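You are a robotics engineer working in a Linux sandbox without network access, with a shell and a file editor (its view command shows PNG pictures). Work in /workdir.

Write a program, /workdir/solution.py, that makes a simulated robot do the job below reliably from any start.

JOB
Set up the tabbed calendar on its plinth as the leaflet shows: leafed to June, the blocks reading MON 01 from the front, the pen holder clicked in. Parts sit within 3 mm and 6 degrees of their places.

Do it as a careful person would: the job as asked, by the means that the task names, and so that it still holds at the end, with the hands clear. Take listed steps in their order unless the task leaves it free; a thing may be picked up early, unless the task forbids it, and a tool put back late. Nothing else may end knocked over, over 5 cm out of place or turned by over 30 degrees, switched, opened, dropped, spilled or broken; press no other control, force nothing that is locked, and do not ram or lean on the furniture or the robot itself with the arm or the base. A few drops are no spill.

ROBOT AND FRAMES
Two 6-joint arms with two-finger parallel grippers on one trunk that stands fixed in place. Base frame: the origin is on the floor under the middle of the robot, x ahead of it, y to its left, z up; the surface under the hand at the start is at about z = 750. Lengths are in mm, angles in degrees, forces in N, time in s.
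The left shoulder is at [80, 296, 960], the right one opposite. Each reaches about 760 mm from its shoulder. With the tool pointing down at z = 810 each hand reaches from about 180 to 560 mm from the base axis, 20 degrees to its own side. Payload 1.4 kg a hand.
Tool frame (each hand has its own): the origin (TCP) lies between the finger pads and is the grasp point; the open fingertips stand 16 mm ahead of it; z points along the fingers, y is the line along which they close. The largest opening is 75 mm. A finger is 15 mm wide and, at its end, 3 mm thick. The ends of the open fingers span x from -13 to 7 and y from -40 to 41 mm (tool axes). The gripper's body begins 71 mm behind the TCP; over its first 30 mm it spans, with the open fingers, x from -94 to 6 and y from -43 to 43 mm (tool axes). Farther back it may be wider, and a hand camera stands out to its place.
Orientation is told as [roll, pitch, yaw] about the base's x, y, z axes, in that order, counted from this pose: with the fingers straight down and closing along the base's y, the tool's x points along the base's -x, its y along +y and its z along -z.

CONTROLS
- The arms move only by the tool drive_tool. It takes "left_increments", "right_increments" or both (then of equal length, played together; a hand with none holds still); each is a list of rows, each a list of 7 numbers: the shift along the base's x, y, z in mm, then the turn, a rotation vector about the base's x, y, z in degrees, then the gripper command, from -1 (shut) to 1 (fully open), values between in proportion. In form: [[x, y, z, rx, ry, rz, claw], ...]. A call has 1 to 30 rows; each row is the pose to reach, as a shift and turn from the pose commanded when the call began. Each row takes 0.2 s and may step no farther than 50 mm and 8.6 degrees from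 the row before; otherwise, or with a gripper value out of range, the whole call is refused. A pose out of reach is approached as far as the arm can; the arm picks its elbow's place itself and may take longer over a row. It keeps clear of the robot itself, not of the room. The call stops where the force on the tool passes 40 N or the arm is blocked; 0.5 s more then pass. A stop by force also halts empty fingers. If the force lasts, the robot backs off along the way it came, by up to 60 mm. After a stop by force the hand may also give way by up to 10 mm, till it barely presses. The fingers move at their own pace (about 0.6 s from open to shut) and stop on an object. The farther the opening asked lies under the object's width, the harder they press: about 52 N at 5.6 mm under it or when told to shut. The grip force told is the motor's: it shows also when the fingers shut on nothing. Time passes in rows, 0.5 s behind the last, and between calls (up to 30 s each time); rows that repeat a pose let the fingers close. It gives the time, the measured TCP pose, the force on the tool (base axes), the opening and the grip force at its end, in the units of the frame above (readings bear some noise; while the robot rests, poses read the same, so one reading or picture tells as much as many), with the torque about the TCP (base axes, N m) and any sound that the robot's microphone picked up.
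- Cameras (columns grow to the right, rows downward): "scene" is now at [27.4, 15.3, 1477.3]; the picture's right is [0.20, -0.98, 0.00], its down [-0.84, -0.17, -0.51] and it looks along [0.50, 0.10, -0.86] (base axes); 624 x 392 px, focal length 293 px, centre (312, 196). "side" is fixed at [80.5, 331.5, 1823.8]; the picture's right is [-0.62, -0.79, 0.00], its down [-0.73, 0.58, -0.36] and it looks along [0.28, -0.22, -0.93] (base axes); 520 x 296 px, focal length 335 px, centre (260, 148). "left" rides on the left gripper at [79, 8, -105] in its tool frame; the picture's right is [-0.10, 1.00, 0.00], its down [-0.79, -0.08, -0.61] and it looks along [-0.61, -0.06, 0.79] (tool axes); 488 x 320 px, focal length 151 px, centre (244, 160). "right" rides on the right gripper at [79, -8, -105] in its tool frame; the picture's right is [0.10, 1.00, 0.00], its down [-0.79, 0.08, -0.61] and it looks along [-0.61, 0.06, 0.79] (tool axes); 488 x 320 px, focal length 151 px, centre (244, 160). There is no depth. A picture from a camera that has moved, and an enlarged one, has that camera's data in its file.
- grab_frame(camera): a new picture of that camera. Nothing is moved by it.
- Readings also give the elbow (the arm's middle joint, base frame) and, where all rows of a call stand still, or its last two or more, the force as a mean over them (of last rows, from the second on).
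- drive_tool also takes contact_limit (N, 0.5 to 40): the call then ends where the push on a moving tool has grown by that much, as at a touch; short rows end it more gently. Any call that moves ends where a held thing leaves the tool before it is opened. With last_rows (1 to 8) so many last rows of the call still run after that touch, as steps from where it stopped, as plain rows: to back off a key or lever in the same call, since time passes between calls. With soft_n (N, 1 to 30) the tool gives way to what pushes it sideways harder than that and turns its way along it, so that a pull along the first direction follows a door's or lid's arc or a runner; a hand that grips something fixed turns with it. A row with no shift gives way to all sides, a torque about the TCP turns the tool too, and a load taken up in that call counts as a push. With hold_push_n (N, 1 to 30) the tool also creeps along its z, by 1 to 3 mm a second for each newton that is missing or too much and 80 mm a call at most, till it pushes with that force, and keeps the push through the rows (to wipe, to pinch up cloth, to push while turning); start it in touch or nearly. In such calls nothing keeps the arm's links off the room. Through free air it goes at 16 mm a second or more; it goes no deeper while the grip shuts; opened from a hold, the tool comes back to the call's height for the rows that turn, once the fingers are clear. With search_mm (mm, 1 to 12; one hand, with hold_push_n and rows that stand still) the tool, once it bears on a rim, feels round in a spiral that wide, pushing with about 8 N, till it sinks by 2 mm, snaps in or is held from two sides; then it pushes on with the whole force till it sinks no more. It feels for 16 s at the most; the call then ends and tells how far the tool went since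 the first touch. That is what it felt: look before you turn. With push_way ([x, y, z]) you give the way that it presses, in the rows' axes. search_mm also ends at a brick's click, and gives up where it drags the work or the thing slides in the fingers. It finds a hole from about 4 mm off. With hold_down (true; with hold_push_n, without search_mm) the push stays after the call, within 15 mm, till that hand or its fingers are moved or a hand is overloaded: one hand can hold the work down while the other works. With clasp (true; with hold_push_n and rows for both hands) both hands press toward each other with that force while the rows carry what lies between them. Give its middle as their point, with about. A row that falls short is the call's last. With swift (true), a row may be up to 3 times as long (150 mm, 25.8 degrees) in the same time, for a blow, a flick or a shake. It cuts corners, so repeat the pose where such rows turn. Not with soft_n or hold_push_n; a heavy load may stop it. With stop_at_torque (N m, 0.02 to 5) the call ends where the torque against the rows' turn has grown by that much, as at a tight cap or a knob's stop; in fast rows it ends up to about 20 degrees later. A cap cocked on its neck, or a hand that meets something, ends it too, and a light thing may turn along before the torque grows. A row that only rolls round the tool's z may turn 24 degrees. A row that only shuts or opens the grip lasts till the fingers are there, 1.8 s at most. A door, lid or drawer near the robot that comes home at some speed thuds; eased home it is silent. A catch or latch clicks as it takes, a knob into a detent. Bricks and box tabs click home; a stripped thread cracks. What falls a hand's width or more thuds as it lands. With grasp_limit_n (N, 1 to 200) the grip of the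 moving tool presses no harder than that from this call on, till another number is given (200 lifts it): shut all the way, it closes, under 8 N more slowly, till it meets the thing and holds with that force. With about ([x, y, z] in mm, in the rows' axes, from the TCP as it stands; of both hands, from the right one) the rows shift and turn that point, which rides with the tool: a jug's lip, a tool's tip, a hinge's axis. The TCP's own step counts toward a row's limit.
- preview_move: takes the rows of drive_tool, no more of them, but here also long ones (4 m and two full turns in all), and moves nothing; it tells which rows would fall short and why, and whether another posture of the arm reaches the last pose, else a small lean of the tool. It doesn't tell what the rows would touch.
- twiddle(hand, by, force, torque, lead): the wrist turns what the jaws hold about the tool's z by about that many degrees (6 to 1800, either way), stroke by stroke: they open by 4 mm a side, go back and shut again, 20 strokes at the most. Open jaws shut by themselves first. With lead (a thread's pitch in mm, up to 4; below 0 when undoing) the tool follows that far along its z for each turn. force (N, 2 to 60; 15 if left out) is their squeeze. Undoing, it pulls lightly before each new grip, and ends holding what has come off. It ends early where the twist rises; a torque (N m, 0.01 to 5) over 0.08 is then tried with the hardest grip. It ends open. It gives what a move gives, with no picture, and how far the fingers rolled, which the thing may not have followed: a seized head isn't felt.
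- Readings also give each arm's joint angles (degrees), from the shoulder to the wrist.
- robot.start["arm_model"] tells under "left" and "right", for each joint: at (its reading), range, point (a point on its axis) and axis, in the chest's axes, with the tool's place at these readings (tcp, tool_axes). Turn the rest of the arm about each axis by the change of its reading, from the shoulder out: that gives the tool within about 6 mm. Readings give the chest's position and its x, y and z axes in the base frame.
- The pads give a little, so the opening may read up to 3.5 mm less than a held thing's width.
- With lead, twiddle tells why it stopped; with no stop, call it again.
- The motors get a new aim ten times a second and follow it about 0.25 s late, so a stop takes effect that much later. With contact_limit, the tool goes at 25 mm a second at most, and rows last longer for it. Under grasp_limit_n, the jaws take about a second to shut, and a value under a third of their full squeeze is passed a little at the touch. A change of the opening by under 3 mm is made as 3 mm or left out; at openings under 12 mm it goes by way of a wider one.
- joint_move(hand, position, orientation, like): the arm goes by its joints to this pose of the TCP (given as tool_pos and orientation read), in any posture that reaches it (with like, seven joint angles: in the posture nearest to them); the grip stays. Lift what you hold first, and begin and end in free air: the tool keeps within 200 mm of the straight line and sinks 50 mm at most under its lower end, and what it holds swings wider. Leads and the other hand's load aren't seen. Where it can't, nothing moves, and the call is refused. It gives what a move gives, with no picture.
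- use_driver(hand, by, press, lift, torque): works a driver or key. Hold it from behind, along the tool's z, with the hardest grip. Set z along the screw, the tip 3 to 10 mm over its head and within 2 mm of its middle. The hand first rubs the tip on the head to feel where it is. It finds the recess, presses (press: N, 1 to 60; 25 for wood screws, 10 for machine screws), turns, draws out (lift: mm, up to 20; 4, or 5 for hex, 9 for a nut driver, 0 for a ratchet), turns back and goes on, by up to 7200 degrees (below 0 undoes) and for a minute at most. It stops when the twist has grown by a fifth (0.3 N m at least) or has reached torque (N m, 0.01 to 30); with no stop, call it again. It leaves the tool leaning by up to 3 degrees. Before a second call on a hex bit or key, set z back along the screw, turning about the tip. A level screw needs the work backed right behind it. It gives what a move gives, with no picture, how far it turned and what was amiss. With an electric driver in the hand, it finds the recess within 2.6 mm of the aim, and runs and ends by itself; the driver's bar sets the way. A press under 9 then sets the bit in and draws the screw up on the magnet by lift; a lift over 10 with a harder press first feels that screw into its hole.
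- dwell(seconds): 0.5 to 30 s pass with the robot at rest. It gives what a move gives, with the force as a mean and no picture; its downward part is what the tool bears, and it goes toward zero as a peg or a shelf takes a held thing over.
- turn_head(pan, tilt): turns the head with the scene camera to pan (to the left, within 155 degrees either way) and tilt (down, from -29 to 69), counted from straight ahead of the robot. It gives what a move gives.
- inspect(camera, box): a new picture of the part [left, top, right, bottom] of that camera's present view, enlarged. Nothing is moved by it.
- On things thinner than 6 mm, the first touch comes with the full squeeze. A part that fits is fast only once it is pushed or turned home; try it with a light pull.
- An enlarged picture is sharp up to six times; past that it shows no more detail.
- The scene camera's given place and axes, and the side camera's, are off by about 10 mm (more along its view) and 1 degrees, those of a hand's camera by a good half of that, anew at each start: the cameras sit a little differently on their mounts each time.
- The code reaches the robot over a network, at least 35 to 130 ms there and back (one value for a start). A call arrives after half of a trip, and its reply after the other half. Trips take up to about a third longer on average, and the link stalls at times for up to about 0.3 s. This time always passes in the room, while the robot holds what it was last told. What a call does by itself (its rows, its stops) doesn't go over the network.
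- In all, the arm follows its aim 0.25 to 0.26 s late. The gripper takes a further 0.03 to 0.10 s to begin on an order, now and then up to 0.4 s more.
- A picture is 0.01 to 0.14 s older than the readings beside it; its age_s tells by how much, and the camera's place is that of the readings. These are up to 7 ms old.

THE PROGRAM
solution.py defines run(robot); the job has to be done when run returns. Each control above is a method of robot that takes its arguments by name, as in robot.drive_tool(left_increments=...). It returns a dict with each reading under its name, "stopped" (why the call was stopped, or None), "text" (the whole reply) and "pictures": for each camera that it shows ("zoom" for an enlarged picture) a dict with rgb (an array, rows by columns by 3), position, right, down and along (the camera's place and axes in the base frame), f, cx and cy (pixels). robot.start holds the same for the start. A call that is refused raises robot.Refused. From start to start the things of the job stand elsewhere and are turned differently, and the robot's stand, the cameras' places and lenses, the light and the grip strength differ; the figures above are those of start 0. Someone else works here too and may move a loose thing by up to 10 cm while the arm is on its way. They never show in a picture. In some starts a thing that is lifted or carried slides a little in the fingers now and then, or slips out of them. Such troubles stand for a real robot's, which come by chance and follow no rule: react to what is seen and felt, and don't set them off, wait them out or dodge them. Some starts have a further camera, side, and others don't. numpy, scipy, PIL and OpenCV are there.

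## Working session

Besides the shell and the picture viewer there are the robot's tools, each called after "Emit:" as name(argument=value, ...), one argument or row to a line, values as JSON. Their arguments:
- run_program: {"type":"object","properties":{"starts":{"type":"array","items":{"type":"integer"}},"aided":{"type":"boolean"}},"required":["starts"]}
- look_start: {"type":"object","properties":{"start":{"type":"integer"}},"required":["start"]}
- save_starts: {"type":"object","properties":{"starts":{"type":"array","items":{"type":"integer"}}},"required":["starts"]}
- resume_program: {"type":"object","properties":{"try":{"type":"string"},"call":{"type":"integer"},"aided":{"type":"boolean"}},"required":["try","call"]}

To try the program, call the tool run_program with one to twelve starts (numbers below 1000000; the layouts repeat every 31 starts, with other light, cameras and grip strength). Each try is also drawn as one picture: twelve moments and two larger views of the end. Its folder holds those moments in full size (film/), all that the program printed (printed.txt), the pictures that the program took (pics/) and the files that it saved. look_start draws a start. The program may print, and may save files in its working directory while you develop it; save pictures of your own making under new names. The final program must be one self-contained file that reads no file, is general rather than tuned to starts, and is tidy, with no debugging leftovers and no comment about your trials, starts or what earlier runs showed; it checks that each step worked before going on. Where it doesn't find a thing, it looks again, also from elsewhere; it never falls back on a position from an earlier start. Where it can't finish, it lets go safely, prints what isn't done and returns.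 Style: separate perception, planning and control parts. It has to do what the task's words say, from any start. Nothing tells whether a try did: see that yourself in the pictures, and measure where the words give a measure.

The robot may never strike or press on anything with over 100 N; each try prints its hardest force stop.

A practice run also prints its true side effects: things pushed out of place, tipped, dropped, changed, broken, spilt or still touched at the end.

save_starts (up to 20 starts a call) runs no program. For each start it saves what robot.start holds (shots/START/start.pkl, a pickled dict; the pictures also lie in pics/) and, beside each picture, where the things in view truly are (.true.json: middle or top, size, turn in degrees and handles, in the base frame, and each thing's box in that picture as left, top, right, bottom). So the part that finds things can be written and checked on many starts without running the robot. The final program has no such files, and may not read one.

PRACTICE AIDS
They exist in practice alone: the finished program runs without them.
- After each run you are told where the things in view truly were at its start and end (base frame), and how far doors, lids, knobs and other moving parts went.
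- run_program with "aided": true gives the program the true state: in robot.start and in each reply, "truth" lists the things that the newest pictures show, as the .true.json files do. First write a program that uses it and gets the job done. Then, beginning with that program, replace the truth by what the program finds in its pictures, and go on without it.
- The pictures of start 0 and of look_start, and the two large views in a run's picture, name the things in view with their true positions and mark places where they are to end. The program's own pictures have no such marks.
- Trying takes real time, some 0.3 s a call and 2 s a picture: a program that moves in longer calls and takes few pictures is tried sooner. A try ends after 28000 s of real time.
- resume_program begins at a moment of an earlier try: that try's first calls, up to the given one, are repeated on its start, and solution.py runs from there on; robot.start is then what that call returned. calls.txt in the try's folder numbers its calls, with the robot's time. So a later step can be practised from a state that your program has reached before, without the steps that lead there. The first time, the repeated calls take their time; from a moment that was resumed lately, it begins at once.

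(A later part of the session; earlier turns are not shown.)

```bash
cd /workdir && cat src/parts.py src/eyes.py
```

```text
from vision import *
# ======================================================================
# The parts: their sizes, and edge models of them
# ======================================================================
PAD_TOP = 755.0
PLINTH_TOP = 773.0

# Plinth frame: origin in the middle of its top, x to its right, y to its back.
PLINTH_LOW, PLINTH_HIGH = np.array([-162.5, -90, -18]), np.array([162.5, 90, 0])
PLINTH_CORNERS = box_corners(PLINTH_LOW, PLINTH_HIGH)
RECESS_DEPTH = 5.0
GROOVES = np.array([[-17.6, -8.1, 0], [-17.6, 72.0, 0]])
GROOVE_SIZE = np.array([268.8, 11.6])
POCKETS = {"weekday": np.array([-79.6, -62.4, 0]), "white": np.array([-22.7, -62.4, 0]),
           "red": np.array([18.3, -62.4, 0])}
HOLE = np.array([134.1, -53.4, 0])

# Block frames: origin in the middle, z up; the weekday block reads MON from -y.
BLOCK_SIZES = {"weekday": np.array([62.0, 30, 30]), "white": np.full(3, 30.0), "red": np.full(3, 30.0)}
BEVELS = {"weekday": 0.9, "white": 0.2, "red": 0.9}

# Calendar frame: origin in the middle of the ring axis, x to the right, y from foot to rings,
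# z out of the front page.
HALF_WIDTH, FOOT, PAGE_FOOT = 109.0, -171.4, -138.5
TAB_END, TAB_PITCH, TAB_HEIGHT = 133.0, 21.43, 20.1
EAR_END, EAR_TOP = 128.5, -144.5
FRONT_FACE, BACK_FACE = -1.8, -7.0
HINGE, SPREAD = np.array([0, -8, -4.4]), 27.7
CALENDAR_BOX = ([-TAB_END, FOOT, BACK_FACE], [TAB_END, 7, 5])
BACK_BOARD_BOX = ([-TAB_END, FOOT - HINGE[1], -8], [TAB_END, 0, 1])
BACK_BOARD = offset(*HINGE) @ pose(rx(SPREAD))
STANDING = offset(*GROOVES[0] - [0, 0.2, RECESS_DEPTH]) @ pose(rx(90 - SPREAD / 2)) @ offset(0, -FOOT, 3)
TENT_CORNERS = np.r_[box_corners(*CALENDAR_BOX), transform(BACK_BOARD, box_corners(*BACK_BOARD_BOX))]
JUNE = 5
TAB_COLOURS = np.array([[48, 98, 175], [118, 68, 160], [52, 142, 92],
                        [205, 168, 42], [215, 105, 52], [178, 48, 55]], float)

# Holder, pen and rack frames: origin in the middle of the underside, z up.
SHAPES = {"plinth": [(PLINTH_LOW, PLINTH_HIGH)], "calendar": [CALENDAR_BOX],
          "riser": [([-80, -140, -45], [80, -25, BACK_FACE - 1])],
          "rack": [([-55, -25, 0], [55, 25, 34])],
          "holder": [([-12, -12, 0], [12, 12, 14]), ([-9, -9, 14], [9, 9, 56])],
          "pen": [([-5, -5, 0], [5, 5, 134])],
          **{name: [(-size / 2, size / 2)] for name, size in BLOCK_SIZES.items()}}

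PEG_RADIUS, PEG_LENGTH, BORE_DEPTH = 5.0, 10.0, 40.0
RACK_PLACES = {"holder": offset(-28, 0, 24), "pen": offset(30, 0, 5)}
SUNK_LENGTHS = {("holder", "rack"): 10, ("holder", "plinth"): 10, ("pen", "rack"): 36, ("pen", "plinth"): 50}
ROD_PLAY = {("holder", "rack"): (1, 1, 0.7, 0.7, 0.7, 0.1), ("holder", "plinth"): (0.5, 0.5, 0.5, 3, 3, 0.1),
            ("pen", "rack"): (1, 1, 0.7, 2, 2, 0.1), ("pen", "plinth"): (0.8, 0.8, 0.5, 3, 3, 0.1)}

# Where the loose parts are to end, in the plinth's frame.
SEATS = {**{name: offset(*pocket + 9.3 * Z) for name, pocket in POCKETS.items()},
         "holder": offset(*HOLE - PEG_LENGTH * Z), "pen": offset(*HOLE + 6 * Z)}

PAD_CORNERS = np.array([[-430.0, -160, 0], [430, -160, 0], [430, 160, 0], [-430, 160, 0]])
PAD_THICKNESS = 5.0
PATCHES = {"pad": Patch([0, 0, 0], [860, 320], [-0.135, -0.045, -0.55], [0.06, 0.07, 0.3]),
           "plinth": Patch([0, 0, 0], [325, 180], [0.23, -0.15, -0.7], [0.08, 0.09, 0.35]),
           "calendar": Patch([0, -155, 0], [218, 33], [-0.35, 0.45, -0.8], [0.14, 0.14, 0.3]),
           "rack": Patch([0, 0, 26], [110, 54], [0.19, -0.34, -0.45], [0.08, 0.1, 0.35]),
           "weekday": Patch([0, 0, 7], [62, 36], [-0.045, 0.06, -1.35], [0.06, 0.06, 0.35]),
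           "white": Patch([0, 0, 15], [28, 28], [-0.03, 0.045, 0.25], [0.05, 0.05, 0.14]),
           "red": Patch([0, 0, 8], [32, 32], [0.9, 0, -0.8], [0.25, 0.15, 0.4])}

PAD_TINT = unit([-1, -0.7, -0.9])
WOOD_TINT = unit([1, -1, 0])
BOARD_TINT = unit([-1, -0.2, 1.2])


def chroma(colour):
    return unit(colour - np.mean(colour, -1, keepdims=True))


def pad_edges():
    """The pad's outline against the desk; in front, that is its lower edge."""
    edges = Edges(25)
    for k, inward in enumerate((Y, -X, -Y, X)):
        edges.rim(PAD_CORNERS[[k, (k + 1) % 4]] - (k == 0) * PAD_THICKNESS * Z, Z, inward, PAD_TINT)
    return edges


def add_recess(edges, centre, size):
    """The rim of a rectangular recess, and the foot of each wall that can be seen."""
    corners = centre + np.array([[-1, -1, 0], [1, -1, 0], [1, 1, 0], [-1, 1, 0]]) * np.r_[size, 0] / 2
    for k, wall in enumerate((Y, -X, -Y, X)):
        a, b = corners[k], corners[(k + 1) % 4]
        sunk = 2.2 * wall - 4.7 * Z
        edges.line(a, b, (Z, wall), wall - Z, DARKER, trim=1.5)
        edges.line(a, b, (Z, -wall), wall, DARKER, trim=1.5)
        edges.line(a + sunk, b + sunk, (wall - 0.15 * Z, (size[1 - k % 2] - 2) * Z - 5 * wall), Z, DARKER, trim=2.5)


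def plinth_edges(piece):
    edges = Edges(piece).box(PLINTH_LOW, PLINTH_HIGH, WOOD_TINT, crease=DARKER)
    for groove in GROOVES:
        add_recess(edges, groove, GROOVE_SIZE)
    for name, pocket in POCKETS.items():
        add_recess(edges, pocket, BLOCK_SIZES[name][:2] + [3.5, 4.2])
    return edges.add(Edges().ring(-0.8, 5.5, DARKER, count=10), offset(*HOLE))


def page_height(month, y):
    return 1 + (3.7 - 0.42 * month) * y / PAGE_FOOT


def tab_corners(month):
    """The corners of a month's tab (January is 0) while its leaf lies on the front board."""
    side = 1 - 2 * (month % 2)
    low = PAGE_FOOT + month // 2 * TAB_PITCH
    corners = np.array([[HALF_WIDTH, low, 0], [TAB_END, low, 0],
                        [TAB_END, low + TAB_HEIGHT, 0], [HALF_WIDTH, low + TAB_HEIGHT, 0]]) * [side, 1, 1]
    corners[:, 2] = page_height(month, corners[:, 1])
    return corners


def calendar_edges(first_month=0):
    """The front of the calendar, with the leaves from this month on."""
    edges = Edges(15)
    span = np.array([-X, X]) * HALF_WIDTH
    edges.line(*span + [0, FOOT, FRONT_FACE], (Z, Y), Y, BOARD_TINT)
    edges.line(*span + [0, FOOT, FRONT_FACE], (Z, -Y), Y, BOARD_TINT)
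    if first_month == 0:
        edges.rim(span + Z, Z, -Y, LIGHTER)
        edges.rim(span + [0, -74.7, 3.0], Z, Y, LIGHTER)
        edges.rim([[-100, -99.6, 3.7], [-3, -99.6, 3.7]], Z, -Y, LIGHTER)
        edges.rim([[1, -86.0, 3.3], [105, -86.0, 3.3]], Z, -Y, LIGHTER)
    for month in range(first_month, 12):
        corners = tab_corners(month)
        for k in range(4):
            a, b = corners[k], corners[(k + 1) % 4]
            edges.rim([a, b], Z, unit(corners.mean(0) - (a + b) / 2), chroma(TAB_COLOURS[month % 6]))
    return edges


def tab_square(month):
    corners = tab_corners(month)
    return pose(rx(-1.5), corners.mean(0) + np.sign(corners[0, 0]) * X)


def printed_calendar(view, frame, month):
    """The calendar's front at this month, with the print that a view shows of its tabs and its page."""
    tabs = [tab_square(each) for each in range(month, 12)]
    page = [pose(rx(-1.5), [x, y, page_height(month, y)]) for x in range(-96, 97, 16) for y in range(-126, -15, 15)]
    squares = np.array(tabs + page)
    patterns = flat_pictures(view, frame @ squares, Prints.HALF)
    grain = [cv2.cornerMinEigenVal(pattern.mean(-1), 13)[Prints.HALF, Prints.HALF] for pattern in patterns[len(tabs):]]
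    chosen = [*range(len(tabs)), *len(tabs) + np.argsort(grain)[-45:]]
    model = calendar_edges(month)
    model.prints = Prints(squares[chosen], [patterns[k] for k in chosen])
    return model


def tab_shows(view, prints, frame, month):
    """Whether a month's tab, with its colour and its name, lies in front."""
    tab = prints[month:month + 1]
    likeness = max((found[2] for found in tab.matches(view, frame, 2)), default=0)
    colour = flat_pictures(view, frame @ tab.squares, Prints.HALF)[0].mean((0, 1))
    return likeness > 0.6 and chroma(colour) @ chroma(tab.patterns[0].mean((0, 1))) > 0.85


# Letters as strokes between the points of a 9 x 9 grid. A face is given by its turn from the
# block's top, its text, the height and middle of that text, and each letter's middle and width.
STROKES = {"0": "30 11 04 17 38 58 77 84 71 50 30", "1": "06 48 40,00 80", "2": "06 17 38 58 77 86 75 22 00 80",
           "3": "07 38 58 87 86 54 34,54 83 81 50 30 01", "5": "78 18 04 35 55 84 82 71 50 30 01",
           "7": "08 88 87 54 30", "M": "00 08 18 40 78 88 80", "N": "00 08 80 88", "T": "08 88,48 40",
           "U": "08 03 11 30 50 71 83 88", "E": "88 08 00 80,04 74", "W": "08 20 48 60 88",
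           "D": "00 08 48 77 84 71 40 00", "O": "30 11 04 17 38 58 77 84 71 50 30"}
SIDES = [rz(90 * k) @ rx(90) for k in range(4)]
FACES = {"weekday": [(SIDES[0], "MON", 13.6, 2.0, [(-14.7, 13.5), (0.7, 13.7), (15.6, 11.7)]),
                     (np.eye(3), "TUE", 15.6, 2.0, [(-15.4, 13.2), (-0.6, 13.0), (15.1, 12.5)]),
                     (SIDES[2], "WED", 13.6, 2.0, [(-13.7, 18.5), (1.9, 10.7), (14.9, 11.0)])],
         **{name: [(side, digit, 17.0, 2.2, [(0, 12)]) for side, digit in zip(SIDES, digits)]
            for name, digits in (("white", "0123"), ("red", "1257"))}}
BLOCK_COLOURS = {"weekday": np.array([30.0, 30, 32]), "white": np.array([210.0, 208, 200]), "red": np.array([170.0, 40, 42])}
CLEAR_READING = 0.2
BLOCK_TINTS = {"weekday": DARKER, "white": PLAIN, "red": chroma(BLOCK_COLOURS["red"])}


def block_lettering(name):
    ink = np.full(3, 25.0 if name == "white" else 210.0) - BLOCK_COLOURS[name]
    squares, patterns = [], []
    for rotation, text, height, level, places in FACES[name]:
        face = np.zeros((8 * 31, 8 * 63), np.float32)
        for letter, (middle, width) in zip(text, places):
            for stroke in STROKES[letter].split(","):
                points = np.array([[int(x), int(y)] for x, y in stroke.split()]) / 8 - 0.5
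                points = points * [width - 3, height - 3] + [31.5 + middle, 15.5 + level]
                cv2.polylines(face, [np.int32(8 * points)], False, 1, 24)
        face = cv2.GaussianBlur(cv2.resize(face, (63, 31), interpolation=cv2.INTER_AREA), (0, 0), 0.8)
        for x in (round(middle) for middle, _ in places):
            squares.append(pose(rotation) @ offset(x, 2, 15))
            patterns.append(np.float32(face[8:27, 22 + x:41 + x, None] * ink))
    return Prints(squares, patterns)


def block_symmetries(name):
    """The turns that leave a block's outline as it is; no turn comes first."""
    turns = sorted(Rotation.create_group("O").as_matrix().round(), key=np.trace, reverse=True)
    return [pose(each) for each in turns if np.allclose(np.abs(each) @ BLOCK_SIZES[name], BLOCK_SIZES[name])]


def block_edges(name, glaring=False):
    """A bevelled block. Of two faces that show, the squarer one gives the edge between them.

    A glaring face ends at the bevel, and need not have the block's tint.
    """
    edges = Edges(6)
    for face, other in itertools.permutations(np.r_[np.eye(3), -np.eye(3)], 2):
        if face @ other == 0:
            ends = (face + other + np.outer((1, -1), np.cross(face, other))) * BLOCK_SIZES[name] / 2
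            inset, tint = (BEVELS[name] * other, PLAIN) if glaring else (0.3 * (face + other), BLOCK_TINTS[name])
            edges.line(*ends - inset, (face, -other), -other, tint, trim=1.1)
            edges.line(*ends - BEVELS[name] * other, (other, face - other), -other, PLAIN, trim=1.1)
    return edges


def locate_block(view, name, guess, doubt, floor):
    """Fits a block's outline above the height floor, and reads from its lettering which way it lies.

    Gives the fit, and how strongly the lettering speaks for it.
    """
    lettering = BLOCK_LETTERING[name]

    def read(frame):
        scores = [sum(max(likeness - 0.55, -0.25) * min(facing / 0.3, 1)
                      for _, _, likeness, facing in lettering.matches(view, frame @ each, 1))
                  for each in BLOCK_SYMMETRIES[name]]
        best = int(np.argmax(scores)) if max(scores) > scores[0] + 0.1 and max(scores) > 0.1 else 0
        prior, frame = (each @ BLOCK_SYMMETRIES[name][best] for each in (guess, frame))
        outlines = [EDGES[name], GLARING_EDGES[name]][:1 + (scores[best] > CLEAR_READING)]
        fits = [fit_pose([(view, each.above(prior, floor)), (view, lettering)], prior, doubt, (1.5, 1), frame) for each in outlines]
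        return (fits[0] if fits[0].support > fits[-1].support - 0.1 else fits[-1]), scores[best]

    starts = locate(view, EDGES[name].above(guess, floor), guess, doubt), fit_pose([(view, lettering)], guess, doubt, (9, 5, 3), guess)
    return max((read(start.frame) for start in starts), key=lambda each: each[0].support + each[1] / 3)


def holder_edges():
    edges = Edges(8).tube(16, 54, 9.1, PLAIN).ring(55.6, 9.1, PLAIN).ring(53, 6.0, DARKER, count=12)
    return edges.ring(12, 12, PLAIN, facing=X + 0.3 * Z)


def pen_edges():
    edges = Edges(10).tube(12, 59, 4.8, DARKER).tube(66, 126, 5, DARKER).ring(134, 3.3, DARKER, facing=Z - X, count=8)
    for height, side in ((60, Z), (65, -Z)):
        edges.ring(height, 5.1, unit([1, 0.7, 0]), facing=X, side=side, count=12)
    return edges


# Tool frame. The outline of the finger on the +y side, with y counted from its pad.
FINGER_INNER = np.array([[-10.3, 0.8, 13.8], [-18.0, 0.8, 5.8], [-24.5, 0.8, -3.2],
                         [-31.6, 0.8, -15.2], [-39.3, 0.8, -27.2], [-43.0, 0.8, -33.2]])
FINGER_OUTER = np.array([[4.4, 2.5, 14.8], [4.4, 4.0, 6.8], [4.3, 5.9, -3.2], [4.6, 7.5, -13.2],
                         [4.9, 11.5, -23.2], [4.8, 15.8, -33.2], [4.7, 20.1, -43.2]])
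FINGER_HULL = np.array([[5, 0, 16], [-11, 0, 16], [5, 3, 16], [5, 8, -13], [5, 28, -60],
                        [5, 0, -60], [-25, 0, -3], [-60, 0, -58], [-60, 28, -60]], float)
FINGERTIP = np.array([-3.0, 0, 16])


def finger_points(points, side, opening):
    return (points + [0, opening / 2, 0]) * [1, side, 1]


def finger_edges(opening):
    edges = Edges(6)
    for side in (1, -1):
        edges.rim(finger_points(FINGER_INNER, side, opening), [3, 0, -4], side * Y, DARKER, trim=0.3)
        edges.rim(finger_points(FINGER_OUTER, side, opening), [3, 0, -4], -side * Y, DARKER, trim=0.3)
    return edges


EDGES = {"plinth": plinth_edges(14), "calendar": calendar_edges(0), "holder": holder_edges(), "pen": pen_edges(),
         "rack": Edges(10).box(*SHAPES["rack"][0], unit([1, 0.3, -1.2]), crease=DARKER),
         **{name: block_edges(name) for name in BLOCK_SIZES}}
FINE_PLINTH_EDGES = plinth_edges(7)
PLINTH_WITH_HOLDER = plinth_edges(7).add(EDGES["holder"], SEATS["holder"])
GLARING_EDGES = {name: block_edges(name, glaring=True) for name in BLOCK_SIZES}
BLOCK_LETTERING = {name: block_lettering(name) for name in BLOCK_SIZES}
BLOCK_SYMMETRIES = {name: block_symmetries(name) for name in BLOCK_SIZES}
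PAD_EDGES = pad_edges()
from arms import *
# ======================================================================
# Perception: the cameras
# ======================================================================


def given_camera(picture):
    axes = np.column_stack([picture["right"], picture["down"], picture["along"]])
    return pose(nearest_rotation(axes), picture["position"])


class Camera:
    """A camera whose pose is kept more exactly than its pictures tell."""

    def __init__(self, link, name):
        self.link, self.name = link, name
        self.lens = link.robot.start["pictures"][name]
        self.pose = given_camera(self.lens)

    def turn(self, pan, tilt):
        """Turns the head. Gives the new view."""
        self.link.call("turn_head", pan=pan, tilt=tilt)
        self.lens = self.link.picture(self.name)
        self.pose = given_camera(self.lens)
        return View(self.lens, self.pose)

    def scale_at(self, point):
        return View(self.lens, self.pose).scale_at(point)

    def doubt_at(self, point):
        """How far off a thing at this point may seem: three shifts and three turns."""
        return np.array([1, 1, 0.3, 0.1, 0.1, 0.4])

    def look(self, points=None, margin=6):
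        """A new view; with points, one enlarged on them."""
        camera, box = self.pose, None
        if points is not None:
            whole = View(self.lens, camera)
            pixels = whole.project(points)
            low, high = (np.clip(corner, 0, whole.size) for corner in (pixels.min(0) - margin, pixels.max(0) + margin))
            half = np.maximum(high - low, whole.size / 6) / 2
            middle = np.clip((low + high) / 2, half, whole.size - half)
            box = np.r_[middle - half, middle + half] if (2 * half < 0.9 * whole.size).all() else None
        return View(self.link.picture(self.name, box), camera)

    def look_for(self, model, guess, doubt, hidden=()):
        """A view of where a part may be. hidden lists the bodies that block the view, by their corners."""
        corners = transform(guess, model.ends[:, 0])
        view = self.look(corners, 4 + 2 * max(doubt[:3]) * self.scale_at(corners.mean(0)))
        for points in hidden:
            view.hide(points)
        return view

    def sight(self, model, guess, doubt, least, hidden=(), fewest=16):
        """The pose of a part near the guessed one, or None if too small a share or too few of its pieces show."""
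        fit = locate(self.look_for(model, guess, doubt, hidden), model, guess, doubt, least + 0.1)
        return fit.frame if fit.support >= least and fit.count >= fewest else None


class HandCamera(Camera):
    """The camera on a hand. Its place on the hand is measured on the outline of the fingers."""

    def __init__(self, hand):
        self.link, self.name, self.hand = hand.link, hand.name, hand
        self.lens = self.link.robot.start["pictures"][self.name]
        self.mount = inverse(hand.motor_pose()) @ given_camera(self.lens)

    @property
    def pose(self):
        return self.hand.pose @ self.mount

    def doubt_at(self, point):
        return self.hand.doubt_at(point)

    def aimed(self, rotation, target, distance, above=24.0):
        """The pose of a hand turned like this that shows a target so many degrees above its fingers."""
        sight = rotation @ self.mount[:3, :3] @ rx(above) @ Z
        return pose(rotation, target - distance * sight - rotation @ place_of(self.mount))

    def measure_mount(self):
        """Tells whether the fingers stood out well enough."""
        eye = offset(*place_of(self.mount))
        model = Edges().add(finger_edges(self.hand.opening), inverse(eye))
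        view = Camera.look(self, transform(self.hand.pose @ eye, model.ends[:, 0]), margin=18)
        view.camera = self.mount
        fit = locate(view, model, eye, (5, 4, 5, 0.4, 0.4, 0.4), enough=0.85)
        if fit.support > 0.75:
            self.mount = eye @ inverse(fit.frame) @ self.mount
        return fit.support > 0.75

    def measure_grip(self, model, grip):
        """The hand's pose in the frame of the part that it holds, or None if that does not show there."""
        held, slipped = (0.4, 0.5, 2, 0.3, 0.7, 0.3), (4, 0.6, 5, 0.6, 6, 0.6)
        view = self.look_for(model, self.hand.pose @ inverse(grip), slipped)
        view.camera = self.mount
        for doubt, least in ((held, 0.62), (slipped, 0.45)):
            fit = locate(view, model, inverse(grip), doubt)
            if fit.support > least:
                return inverse(fit.frame)
        return None

    def look(self, points=None, margin=6):
        view = super().look(points, margin)
        tool = self.hand.pose
        for side in (1, -1):
            view.hide(transform(tool, finger_points(FINGER_HULL, side, self.hand.opening)), 2)
        view.hide(transform(tool, box_corners([-60, -50, -90], [14, 50, -56])), 2)
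        return view
```

```bash
cd /workdir && cat src/cell.py; cat dev/wrap.py; cat dev/lab3.py
```

```text
from plans import *
# ======================================================================
# Control: the robot at its desk
# ======================================================================


class Trouble(Exception):
    """A step did not work."""


def need(condition, what):
    if not condition:
        raise Trouble(what)


class Arm(Pilot):
    """A hand with its camera and its planner."""

    def __init__(self, link, name, room):
        hand = Hand(link, name)
        super().__init__(hand, HandCamera(hand), room)
        self.name, self.side = name, 1 if name == "left" else -1
        self.rest = pose(TOOL_DOWN, [250, self.side * 490, 1010])
        self.calibrated, self.width = False, 0.0

    def park(self):
        """Takes the hand out of the head's view; what it carries keeps its attitude."""
        if len(self.load):
            places = itertools.product((400, 340, 460), self.side * np.array([420, 340, 260]), (1020, 980))
            return self.go(self.best(pose(self.hand.pose, place) for place in places), pace=0.6)
        return self.parked or self.go(self.rest)

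    @property
    def parked(self):
        return length(difference(self.rest, self.hand.pose)) < 25

    def sight(self, model, guess, least, slack=0.0, hidden=()):
        """As Camera.sight, for a part that may have moved by slack (mm)."""
        doubt = self.hand.doubt_at(place_of(guess)) + slack * np.array([1, 1, 0.3, 0.1, 0.1, 0.4])
        return self.camera.sight(model, guess, doubt, least, hidden)

    def close_in(self, grip, before, within=1.0):
        """Comes to rest exactly on the pose before a grip, then goes straight on to the grip."""
        hand = self.hand
        need(hand.glide(before, pace=0.6), f"the {self.name} hand was held up")
        hand.settle(before, within=np.multiply(within, FINE), tries=4)
        need(hand.glide(grip, pace=0.3), f"the {self.name} hand was held up")
        hand.settle(grip, within=np.multiply(1.5 * within, FINE), tries=2)

    def holds(self, width, leeway=2.5):
        return abs(self.hand.opening - width) < leeway

    def carry(self, balls):
        self.load, self.width = balls, self.hand.opening

    @property
    def carries(self):
        """Whether what the hand took is still between its fingers."""
        return len(self.load) > 0 and self.holds(self.width)

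    def back_off(self):
        """Frees a hand that carries nothing from whatever it touches."""
        hand = self.hand
        if not self.carries and not self.parked:
            self.let_go(hand.opening + 14 if hand.claw == -1 and hand.opening > 1.5 else hand.opening)
        self.load = self.load if self.carries else self.load[:0]

    def put_down(self, spots):
        """Lets go of the load just over the spot where it can be brought lowest."""
        for height, spot in itertools.product(range(10, 260, 10), spots):
            goal = pose(self.hand.pose, spot + height * Z)
            if self.merit([goal], spare=1, gap=1) > 0 and self.go(goal, pace=0.5):
                return self.let_go(self.hand.opening + 25)

    def let_go(self, opening, back=50.0):
        self.hand.relax()
        self.hand.open_to(opening)
        self.load = self.load[:0]
        self.hand.glide(self.hand.pose @ offset(z=-back), pace=0.5)

    def telling_pose(self, target):
        """Of some free poses that show the target, the one that tells most about the joints' offsets."""
        options = []
        for _ in range(60):
            yaw, pitch, roll = self.chance.uniform([-15, 10, -85], [85, 55, 85]) * [-self.side, -1, 1]
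            goal = self.camera.aimed(rz(yaw) @ ry(pitch) @ rz(roll) @ TOOL_DOWN, target, self.chance.uniform(260, 320))
            if self.merit([goal], spare=14, gap=55) >= 1:
                spread = self.hand.spread_at(self.hand.joints_for(goal), place_of(goal))
                travel = np.abs(self.hand.joints_for(goal) - self.hand.joints).max()
                options.append((np.linalg.slogdet(spread)[1] - travel / 250, goal))
        return max(options, key=lambda option: option[0])[1] if options else None

    def calibrate(self, plinth, hidden=()):
        """Learns the camera's mount and the joints' offsets by looking at the plinth from several sides."""
        self.hand.forget_offsets()
        measured, looks = self.camera.measure_mount(), 0
        for _ in range(10):
            goal = self.telling_pose(place_of(plinth))
            if goal is not None and self.go(goal):
                measured = measured or self.camera.measure_mount()
                seen = self.sight(EDGES["plinth"], plinth, 0.65, hidden=hidden)
                if measured and seen is not None:
                    self.hand.learn_offsets(seen, plinth)
                    looks += 1
            if looks == 5:
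                break
        need(looks >= 3, f"the {self.name} hand could not see the plinth")
import sys; sys.path.insert(0,'/workdir/dev')
from lab3 import *
import sys; sys.path.insert(0,'/workdir/src'); sys.path.insert(0,'/workdir/dev')
import pickle,os,time,traceback
import job as _job,cell as _cell,eyes as _eyes,vision as _vision,arms as _arms
from job import *
np.set_printoptions(precision=1,suppress=True,linewidth=200)
LOG=open('log.txt','a') if '/runs/' in os.getcwd() else sys.stdout
def log(*a,**k): print(*a,file=LOG,flush=True,**k)
def truth(link,name,k=0):
    t=[t for t in link.readings.get('truth',[]) if t['name']==name]
    return t[k] if len(t)>k else None
def tr(link,*names):
    for t in link.readings.get('truth',[]):
        if any(n in t['name'] for n in names): log('   T',t['name'],t['centre'],t.get('yaw',''),t.get('tilt',''),t.get('now',''))
def draw(view,pairs,scale=1.5):
    im=cv2.resize(view.rgb.astype(np.uint8)[:,:,::-1],None,fx=scale,fy=scale,interpolation=cv2.INTER_CUBIC)
    for model,T in pairs:
        _,px,_,_=edge_pieces(view,model,T)
        for a,b in px: cv2.line(im,tuple(((a*scale-.5)*16).astype(int)),tuple(((b*scale-.5)*16).astype(int)),(0,255,0),1,cv2.LINE_AA,4)
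    return im
_n=[0]
def snap(view,*pairs,tag='',**more):
    _n[0]+=1;cv2.imwrite(f'dbg_{_n[0]:03d}_{tag}.png',draw(view,pairs))
    pickle.dump(dict(rgb=view.rgb.astype(np.uint8),f=view.focal,cx=view.centre[0],cy=view.centre[1],camera=view.camera,free=view.free,**more),open(f'view_{_n[0]:03d}.pkl','wb'))
def load_view(path):
    d=pickle.load(open(path,'rb'));v=View(d,d['camera']);v.free=d['free'];return v,d
_locate=_vision.locate
def traced(view,model,guess,doubt,*a,**k):
    fit=_locate(view,model,guess,doubt,*a,**k);f=sys._getframe(1);who=f.f_code.co_name
    while who in('sight','locate_block'): f=f.f_back;who=f.f_code.co_name
    if 'name' in f.f_locals: who+='_'+str(f.f_locals['name'])
    snap(view,(model,fit.frame),tag=who,guess=guess,frame=fit.frame,doubt=doubt)
    log(f' [{_n[0]}]',who,round(fit.support,2),fit.count,difference(fit.frame,guess),'sp',fit.spread[:3]);return fit
if '/runs/' in os.getcwd():
    for m in list(sys.modules.values()):
        if getattr(m,'locate',None) is _locate: m.locate=traced
    _send=Hand.send
    def send(s,aims,**o):
        r=_send(s,aims,**o)
        if s.halted: log('  HALT',s.name,s.halted,s.link.readings.get(s.halted,''),s.joints)
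        return r
    Hand.send=send
def save(j,name):
    r=j.link.robot;j.link.robot=None;j.link.readings.pop('pictures',None);pickle.dump(j,open(name+'.pkl','wb'));j.link.robot=r
def load(robot,path):
    j=pickle.load(open(path,'rb'));j.link.robot=robot;j.link.readings.update(robot.start);return j
if '/runs/' in os.getcwd():
    TRACE=open('trace.txt','a');_call=Link.call
    def call(s,control,**a):
        r=_call(s,control,**a)
        if control not in('inspect','grab_frame'):
            h='left' if 'left_increments' in a else 'right';R=s.readings;f=sys._getframe(1);names=[]
            while f and len(names)<6:
                if f.f_code.co_name not in('send','follow','run','<module>'): names.append(f.f_code.co_name)
                if f.f_code.co_name=='run': break
                f=f.f_back
            print(s.robot._n-1,R['clock'],h[0],len(a.get(h+'_increments',[])),'/'.join(names[:3][::-1]),R[h+'_tool_pos'],R[h+'_orientation'],'w',R[h+'_gripper_width'],R[h+'_grip_force'],'F',R[h+'_force'],r.get('stopped') or '',r.get('heard',''),*[f'{k}:{r[k]}' for k in r if k not in s.robot.start and k not in('stopped','text','pictures','truth','heard') and 'allow' not in k and 'mean' not in k],file=TRACE,flush=True)
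        return r
    Link.call=call
    _settle=Hand.settle
    def settle(s,goal,point=None,*a,**k):
        r=_settle(s,goal,point,*a,**k);c=offset(*(FINGERTIP if point is None else point));print('   settled',r,difference(goal@c,s.pose@c),file=TRACE,flush=True);return r
    Hand.settle=settle
if '/runs/' in os.getcwd():
    JL=open('joints.txt','a');_send2=Hand.send
    def send2(s,aims,**o):
        q0=s.joints;r=_send2(s,aims,**o);q=s.joints;a=s.chain.solve(s.aim,q)[0];b=s.chain.solve(aims[-2],q)[0] if len(aims)>1 else q0
        print(s.link.robot._n-1,int(s.name=='left'),len(aims),int(r),round(s.opening,1),*np.r_[q0,q,a,b,s.leads.ravel()].round(3),file=JL,flush=True);return r
    Hand.send=send2

TRUE={'tabbed calendar':(-17.6,11.3,82.8),'weekday block':place_of(SEATS['weekday']),'pen holder':place_of(SEATS['holder'])+[0,0,28],'desk pen':place_of(SEATS['pen'])+[0,0,67]}
def true_state(j):
    T=j.link.readings.get('truth',[]);p=[t for t in T if t['name']=='calendar plinth'];out=[]
    if not p: return ''
    P=pose(rz(p[0]['yaw']),np.array(p[0]['centre'])+[0,0,9])
    for t in T:
        if t['name'] in TRUE or t['name']=='date cube':
            c=transform(inverse(P),t['centre']);d=min((c-g for g in([TRUE[t['name']]] if t['name'] in TRUE else[place_of(SEATS[k]) for k in('white','red')])),key=length)
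            if length(d)<40: out.append(f"{t['name'].split()[-1][:4]}{d} {wrap(t['yaw']-p[0]['yaw']):.0f}/{t.get('tilt',0):.0f}")
    return ' '.join(out)
if '/runs/' in os.getcwd():
    _ach=Job.achieve;_k=[0]
    def nm(f): return f.__name__ if hasattr(f,'__name__') else f.func.__name__+'_'+f.args[0]
    def ach(j,is_done,attempt,tries):
        def w(f,check):
            def g():
                try: r=f()
                except Trouble as e:
                    log('## TROUBLE',nm(f),e,'call',j.link.robot._n-1,'t',j.link.readings['clock'],[round(a.hand.opening,1) for a in j.arms])
                    for a in j.arms:
                        if not a.parked: snap(a.camera.look(),tag='trouble_'+a.name)
                    snap(j.survey.head.look(),tag='trouble_head',truth=j.link.readings.get('truth'));raise
                k=f.args[0] if hasattr(f,'args') else 'calendar' if 'plinth'==j.layout.bases.get('calendar') else None
                m=difference(j.layout.on_plinth(k),SEATS.get(k,STANDING)) if check and k else ''
                if check and k=='calendar': m=f"{-calendar_miss(j.layout.on_plinth(k))} m{j.survey.month}"
                log('##',nm(f),r,m,'call',j.link.robot._n-1,'t',j.link.readings['clock'],true_state(j) if check else '')
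                if check: save(j,f'state_{j.link.robot._n-1}')
                return r
            return g
        return _ach(j,w(is_done,1),w(attempt,0),tries)
    Job.achieve=ach
def resume(robot,path):
    j=load(robot,path);undone=j.do();j.withdraw();print(undone);return j
def true_of(j,name):
    T=j.link.readings.get('truth',[]);p=[t for t in T if t['name']=='calendar plinth']
    key={'weekday':'weekday block','holder':'pen holder','pen':'desk pen'}.get(name,'date cube')
    if not p: return None
    P=pose(rz(p[0]['yaw']),np.array(p[0]['centre'])+[0,0,9]);c=[(transform(inverse(P),t['centre']),t) for t in T if t['name']==key]
    if not c: return None
    c,t=min(c,key=lambda e:length((e[0]-place_of(SEATS[name]))[:2]));return c,wrap(t['yaw']-p[0]['yaw']),t.get('tilt',0)
if '/runs/' in os.getcwd():
    _bring=Job.bring
    def bring(j,move,near):
        base=_bring(j,move,near);t=true_of(j,move.name)
        if t and move.base=='plinth':
            b=inverse(base)@move.arm.hand.pose@inverse(j.grip);mid={'holder':28,'pen':67}.get(move.name,0)
            log('## hover',move.name,move.arm.name,'true-believed',t[0]-transform(b,[0,0,mid]),'tilt',t[2],round(tilt_of(b)),'toolz',(inverse(base)@move.arm.hand.pose)[:3,2],'grip',difference(j.grip,move.grip),'call',j.link.robot._n-1)
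            j.base_seen=base;save(j,f'hover_{j.link.robot._n-1}')
        return base
    Job.bring=bring
    _press=Hand.press
    def press(s,goal,force,rows=1):
        r=_press(s,goal,force,rows);j=sys._getframe(1).f_locals.get('self');t=isinstance(j,Job) and true_of(j,j.move.name)
        if t: print('   pressed',np.array(force),'off goal',difference(s.pose,goal),'true',t[0]-place_of(SEATS[j.move.name]),t[1:],file=TRACE,flush=True)
        return r
    Hand.press=press
if '/runs/' in os.getcwd():
    _touch=Job.touch_plinth
    def touch_plinth(j,move,near):
        base=_touch(j,move,near);t=true_of(j,move.name)
        if t: log('## touched true-believed',t[0]-transform(inverse(base)@move.arm.hand.pose@inverse(j.grip),[0,0,28]),'shift',place_of(base)-place_of(j.base_seen),'call',j.link.robot._n-1)
        return base
    Job.touch_plinth=touch_plinth
```

```bash
cd /workdir && ./sm 051_start10; ./tr 051_start10 40 140
```

```text
== 051_start10
stand_calendar None call 137 t 151.6 
stand_calendar None call 208 t 223.2 
stand_calendar None call 281 t 296.8 
stand_calendar None call 353 t 368.2 
stand_calendar None call 428 t 446.7 
stand_calendar None call 501 t 521.5 
END cale[-0.4 6.7 5.2] 0/81
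41 46.7 r 12 calibrate/go [464.2, -18.3, 929.1] [23.3, -13.9, 26.0] w 75.0 0.1 F [0.6, 0.9, -1.7] 
43 49.6 r 10 calibrate/go [391.7, -34.9, 881.1] [49.6, -11.0, -33.5] w 75.0 0.0 F [3.1, 1.6, -1.2] 
45 53.8 r 14 park/go [255.9, -470.5, 1013.0] [0.6, 1.4, -0.1] w 75.0 0.0 F [-0.3, 0.6, -3.0] 
51 56.3 l 6 lift_calendar/go [365.2, 434.5, 949.2] [12.3, -16.0, -32.1] w 75.0 0.0 F [3.0, 1.5, 1.4] 
53 57.8 l 1 lift_calendar/open_to [365.5, 434.1, 949.2] [12.3, -16.0, -32.3] w 58.0 0.0 F [0.7, 2.5, -0.2] 
54 61.8 l 17 lift_calendar/go [316.2, 507.4, 854.2] [-58.0, 11.7, 59.7] w 58.0 0.1 F [-0.7, -4.7, 0.6] 
56 63.4 l 3 close_in/glide [325.5, 494.6, 796.4] [-57.8, 12.1, 60.6] w 58.0 0.0 F [-1.3, 0.8, 2.2] 
57 64.2 l 1 settle/settle [325.1, 498.5, 795.3] [-57.8, 11.1, 61.0] w 58.0 0.1 F [0.2, -0.6, 0.4] 
 settled True [0.2 0.6 -0.8 -0.5 0.3 -0.2]
58 65.3 l 3 close_in/glide [350.2, 485.4, 792.7] [-57.6, 11.2, 61.0] w 58.0 0.0 F [0.4, 3.3, -2.1] 
 settled True [-0. -0.7 1. -0.4 -0.1 0.1]
59 66.3 l 1 lift_calendar/open_to [363.8, 483.9, 822.2] [-67.0, 9.9, 59.7] w 4.2 51.0 F [1.0, 1.0, 4.1] 
60 68.7 l 9 lift_calendar/glide [367.6, 477.7, 932.5] [-56.0, 10.7, 61.7] w 3.7 50.5 F [-0.5, -0.1, -5.0] 
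61 72.5 l 16 hand_over/go [454.6, 177.0, 977.6] [-75.9, -17.1, 18.9] w 3.7 51.9 F [3.3, 1.6, -4.5] 
62 73.3 l 1 settle/settle [453.7, 177.2, 982.7] [-77.4, -18.0, 18.4] w 3.7 50.9 F [-0.2, 0.5, -2.5] 
 settled True [0.1 -0.7 2.1 -0.3 -0.4 -0.8]
63 74.2 r 1 take_by_rings/open_to [255.8, -470.9, 1013.7] [0.4, 1.3, 0.2] w 50.0 0.0 F [0.7, 0.5, -0.9] 
64 77.6 r 14 take_by_rings/go [434.1, -55.4, 1077.1] [7.5, -33.3, 47.9] w 50.0 0.1 F [0.6, -0.5, 0.3] 
66 81.4 r 13 take_by_rings/go [387.8, -75.4, 988.8] [84.1, -35.6, -4.2] w 50.0 0.1 F [4.4, 0.8, -0.3] 
68 83.8 r 7 take_by_rings/glide [535.8, -53.2, 957.2] [84.6, -35.2, -4.6] w 50.0 0.0 F [-6.1, -0.8, 1.6] 
69 84.8 r 2 close_in/glide [541.2, -23.8, 944.8] [84.6, -35.2, -4.6] w 50.0 0.1 F [-6.2, -2.5, 1.9] 
70 85.6 r 1 settle/settle [539.7, -23.8, 945.7] [84.7, -35.5, -3.9] w 50.0 0.1 F [-3.8, -1.3, 0.1] 
71 86.4 r 1 settle/settle [540.6, -24.7, 943.8] [84.2, -35.4, -4.0] w 50.0 0.1 F [-2.7, -1.2, 0.0] 
 settled True [-0.2 0.3 0.8 0.4 -0. -0.3]
72 87.5 r 3 close_in/glide [520.6, -5.2, 945.1] [84.5, -35.3, -4.3] w 50.0 0.0 F [4.6, 2.3, -1.3] 
73 88.3 r 1 settle/settle [520.5, -7.2, 945.6] [84.9, -35.2, -4.2] w 50.0 0.1 F [-1.2, -0.1, 0.3] 
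 settled True [-0.7 -0.1 -0.3 -0.2 -0.2 -0.5]
74 89.5 r 1 take_by_rings/open_to [518.8, -7.6, 947.6] [85.2, -33.9, -4.0] w 11.7 51.6 F [-0.2, -0.2, 1.4] 
75 90.3 l 1 let_go/relax [453.3, 177.0, 981.4] [-77.3, -18.6, 18.1] w 3.7 51.1 F [0.2, 0.9, -1.3] 
76 91.4 l 1 let_go/open_to [453.4, 176.7, 981.8] [-77.3, -18.1, 18.2] w 39.8 0.1 F [1.4, 0.8, -0.6] 
77 92.8 l 4 let_go/glide [424.5, 243.2, 989.7] [-76.1, -17.9, 16.6] w 39.8 0.0 F [-4.0, -5.0, -0.5] 
78 96.0 l 13 park/go [246.3, 510.7, 1016.8] [3.0, 0.4, 0.1] w 39.8 0.1 F [0.3, -0.2, -1.6] 
79 100.3 r 18 stand_calendar/go [513.8, 35.2, 978.0] [21.5, -63.0, 52.2] w 11.4 50.8 F [-0.9, 0.3, -3.7] 
80 103.3 r 12 stand_calendar/go [493.4, 48.5, 965.2] [-23.7, -44.3, 107.3] w 11.4 51.5 F [0.1, -0.4, 0.4] 
81 104.2 l 1 set_in_grooves/open_to [246.0, 510.8, 1017.6] [3.2, 0.4, 0.1] w 0.0 39.5 F [0.4, -0.3, -1.8] 
82 107.0 l 10 set_in_grooves/go [393.9, 216.5, 951.0] [-22.1, -45.5, -21.5] w 0.0 39.2 F [-0.2, 0.7, 0.3] 
83 108.0 r 2 set_in_grooves/glide [496.2, 50.5, 956.7] [-26.1, -44.7, 109.1] w 11.4 51.2 F [3.3, 1.1, -1.5] 
84 108.8 r 1 settle/settle [495.6, 54.2, 958.5] [-26.8, -44.9, 109.7] w 11.4 51.2 F [5.2, 1.7, -1.7] 
85 109.6 r 1 settle/settle [497.0, 54.8, 960.0] [-27.4, -44.8, 110.2] w 11.4 50.9 F [-2.1, -1.5, -2.9] 
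86 110.4 r 1 settle/settle [497.6, 54.1, 961.0] [-27.3, -44.8, 110.1] w 11.4 50.4 F [4.0, 2.7, -2.3] 
87 111.1 r 1 settle/settle [497.2, 53.9, 960.0] [-27.3, -44.6, 110.2] w 11.4 51.1 F [-4.8, -1.8, -4.1] 
88 111.9 r 1 settle/settle [497.0, 54.8, 960.4] [-27.4, -44.7, 110.4] w 11.4 51.0 F [0.5, -0.5, -1.4] 
 settled True [0.5 0.9 1.7 0.6 -0. -0. ]
90 114.3 r 6 set_in_grooves/glide [499.4, 53.8, 954.3] [-17.1, -47.0, 102.5] w 11.4 50.8 F [-6.3, -3.7, -3.9] 
91 115.1 r 1 settle/settle [497.9, 55.4, 954.8] [-16.8, -47.1, 102.1] w 11.4 51.1 F [-7.8, -3.9, -4.5] 
92 115.9 r 1 settle/settle [499.6, 54.2, 956.1] [-17.0, -47.1, 102.1] w 11.4 50.9 F [0.4, -0.5, -2.3] 
93 116.7 r 1 settle/settle [499.4, 54.4, 955.5] [-17.0, -47.1, 102.2] w 11.4 51.1 F [-2.5, -1.8, -2.0] 
94 117.4 r 1 settle/settle [498.3, 54.6, 955.7] [-16.8, -47.1, 102.1] w 11.4 51.3 F [0.8, 0.4, -0.9] 
95 118.4 r 1 settle/settle [499.3, 54.4, 955.6] [-17.4, -46.9, 102.8] w 11.4 52.0 F [2.8, 1.3, 0.1] 
 settled False [-2.1 -0.2 -1.8 0.2 0.4 -0.1]
97 119.8 r 1 set_in_grooves/glide [500.4, 53.2, 956.1] [-17.4, -47.0, 102.5] w 11.4 51.7 F [3.3, 2.2, -0.9] 
98 120.6 r 1 settle/settle [499.0, 53.0, 952.8] [-16.9, -46.9, 102.3] w 11.4 50.9 F [2.8, 1.2, -0.4] 
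99 121.4 r 1 settle/settle [500.2, 52.5, 952.8] [-17.1, -46.9, 102.2] w 11.4 51.3 F [-2.4, 0.2, -3.4] 
100 122.2 r 1 settle/settle [499.4, 53.1, 952.8] [-16.7, -47.0, 101.9] w 11.4 51.6 F [-1.4, -0.4, -1.8] 
101 123.0 r 1 settle/settle [499.8, 52.7, 952.7] [-16.7, -47.0, 101.8] w 11.4 50.9 F [-3.6, -1.8, -3.3] 
102 123.7 r 1 settle/settle [499.2, 53.3, 952.7] [-16.7, -47.1, 101.8] w 11.4 50.7 F [-1.1, -0.8, -2.6] 
 settled False [0.3 -1.8 0.7 -0.1 -0.1 0.2]
104 125.2 r 1 set_in_grooves/glide [499.7, 53.5, 946.9] [-17.3, -47.1, 102.5] w 11.4 51.0 F [3.3, 1.4, 0.1] 
105 126.0 r 1 settle/settle [498.9, 54.3, 946.4] [-17.3, -47.1, 102.6] w 11.4 50.8 F [2.7, 2.0, 0.8] 
106 126.7 r 1 settle/settle [498.6, 54.6, 946.3] [-17.3, -47.0, 102.6] w 11.4 51.0 F [-3.4, -2.1, -1.3] 
107 127.5 r 1 settle/settle [499.6, 53.4, 946.6] [-17.4, -47.0, 102.5] w 11.4 51.0 F [1.2, 1.1, -2.0] 
108 128.3 r 1 settle/settle [498.9, 54.1, 946.7] [-17.4, -47.0, 102.6] w 11.4 50.8 F [4.3, 1.8, -0.2] 
109 129.1 r 1 settle/settle [499.9, 52.8, 946.2] [-17.5, -47.0, 102.6] w 11.4 51.0 F [2.1, 1.2, 1.1] 
 settled False [-2.4 -0.7 -1.8 -0.1 0.4 0.1]
111 130.5 r 1 set_in_grooves/glide [496.5, 50.8, 949.3] [-16.3, -46.7, 102.0] w 11.4 51.3 F [-1.3, -1.1, -4.0] 
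112 131.4 r 1 settle/settle [497.2, 51.0, 949.1] [-16.4, -46.7, 102.0] w 11.4 50.8 F [-3.7, -2.0, -3.4] 
113 132.2 r 1 settle/settle [499.1, 53.4, 954.5] [-17.4, -47.0, 102.8] w 11.4 51.4 F [-3.2, -1.9, -3.6] 
114 133.1 r 1 settle/settle [498.9, 51.8, 953.3] [-16.9, -46.9, 102.2] w 11.4 51.2 F [-4.5, -2.4, -2.9] 
 settled True [0.7 -0. 0.1 0.1 -0.2 0.1]
116 134.7 r 2 set_in_grooves/glide [500.7, 51.5, 946.4] [-17.0, -47.2, 102.0] w 11.4 50.6 F [1.6, 1.8, -0.2] 
117 135.5 r 1 settle/settle [500.2, 52.0, 946.5] [-17.1, -47.2, 102.1] w 11.4 50.8 F [-1.6, 0.1, -0.4] 
118 136.3 r 1 settle/settle [499.8, 52.5, 946.5] [-17.1, -47.2, 102.2] w 11.4 51.1 F [2.6, 1.2, -0.8] 
119 137.1 r 1 settle/settle [499.9, 53.1, 946.5] [-17.6, -47.2, 102.6] w 11.4 51.1 F [4.0, 2.0, 1.8] 
120 137.8 r 1 settle/settle [501.2, 51.6, 946.8] [-17.6, -47.2, 102.4] w 11.4 51.5 F [2.4, 2.5, 0.1] 
121 138.6 r 1 settle/settle [499.1, 53.6, 946.3] [-17.5, -47.2, 102.6] w 11.4 51.2 F [0.1, -0.9, -1.4] 
 settled False [-1.4 -3. -2.3 -0.3 0.6 -0.1]
123 140.2 r 1 set_in_grooves/glide [495.6, 51.1, 949.1] [-16.1, -46.9, 101.9] w 11.4 50.8 F [-2.8, -1.0, -4.4] 
124 141.0 r 1 settle/settle [496.9, 52.9, 952.0] [-16.8, -47.0, 102.5] w 11.4 51.3 F [-1.6, -1.2, -3.5] 
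125 141.7 r 1 settle/settle [498.2, 52.9, 952.6] [-16.9, -47.3, 102.1] w 11.4 51.7 F [0.9, -0.1, -2.8] 
 settled True [-0.5 0.5 0.8 -0.1 -0.2 0.4]
127 143.2 r 1 set_in_grooves/glide [498.4, 52.2, 946.2] [-17.1, -47.3, 102.5] w 11.4 51.4 F [2.3, -0.1, 1.0] 
128 143.9 r 1 settle/settle [497.5, 52.9, 947.0] [-16.9, -47.4, 102.3] w 11.4 51.1 F [1.1, 0.5, -1.9] 
129 144.7 r 1 settle/settle [497.9, 52.8, 946.7] [-17.4, -47.3, 103.0] w 11.4 50.4 F [2.6, 1.1, 0.7] 
130 145.5 r 1 settle/settle [497.9, 53.0, 946.1] [-17.3, -47.2, 102.9] w 11.4 50.8 F [-1.9, -1.9, -0.3] 
131 146.3 r 1 settle/settle [497.8, 52.8, 946.9] [-17.1, -47.3, 102.6] w 11.4 50.6 F [1.0, 1.4, -1.2] 
132 147.0 r 1 settle/settle [498.3, 52.8, 946.5] [-17.6, -47.2, 103.3] w 11.4 51.1 F [0.9, 0.4, -0.6] 
 settled True [-1.1 0.1 -2. -0.1 0.5 -0.4]
134 148.7 r 2 set_in_grooves/glide [501.2, 53.5, 946.3] [-19.1, -47.3, 103.9] w 11.4 51.2 F [1.4, 0.2, 3.0] 
135 149.5 r 1 let_go/relax [501.5, 53.0, 946.2] [-19.1, -47.2, 103.8] w 11.4 50.8 F [0.0, -0.2, 1.3] 
136 150.4 r 1 let_go/open_to [501.7, 53.0, 946.2] [-19.1, -47.2, 103.8] w 34.3 0.1 F [1.1, 0.6, 0.4] 
137 151.6 r 3 let_go/glide [494.0, 14.5, 975.7] [-19.4, -47.0, 104.1] w 34.3 0.0 F [5.5, 3.6, 0.7] 
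138 154.2 l 10 park/go [244.0, 509.4, 1015.5] [2.5, 0.9, -0.3] w 0.0 38.3 F [-0.7, -1.2, -1.1] 
139 158.4 r 18 park/go [257.6, -468.8, 1012.3] [0.6, 1.7, -0.3] w 34.3 0.1 F [1.2, 0.4, -0.4] 
```

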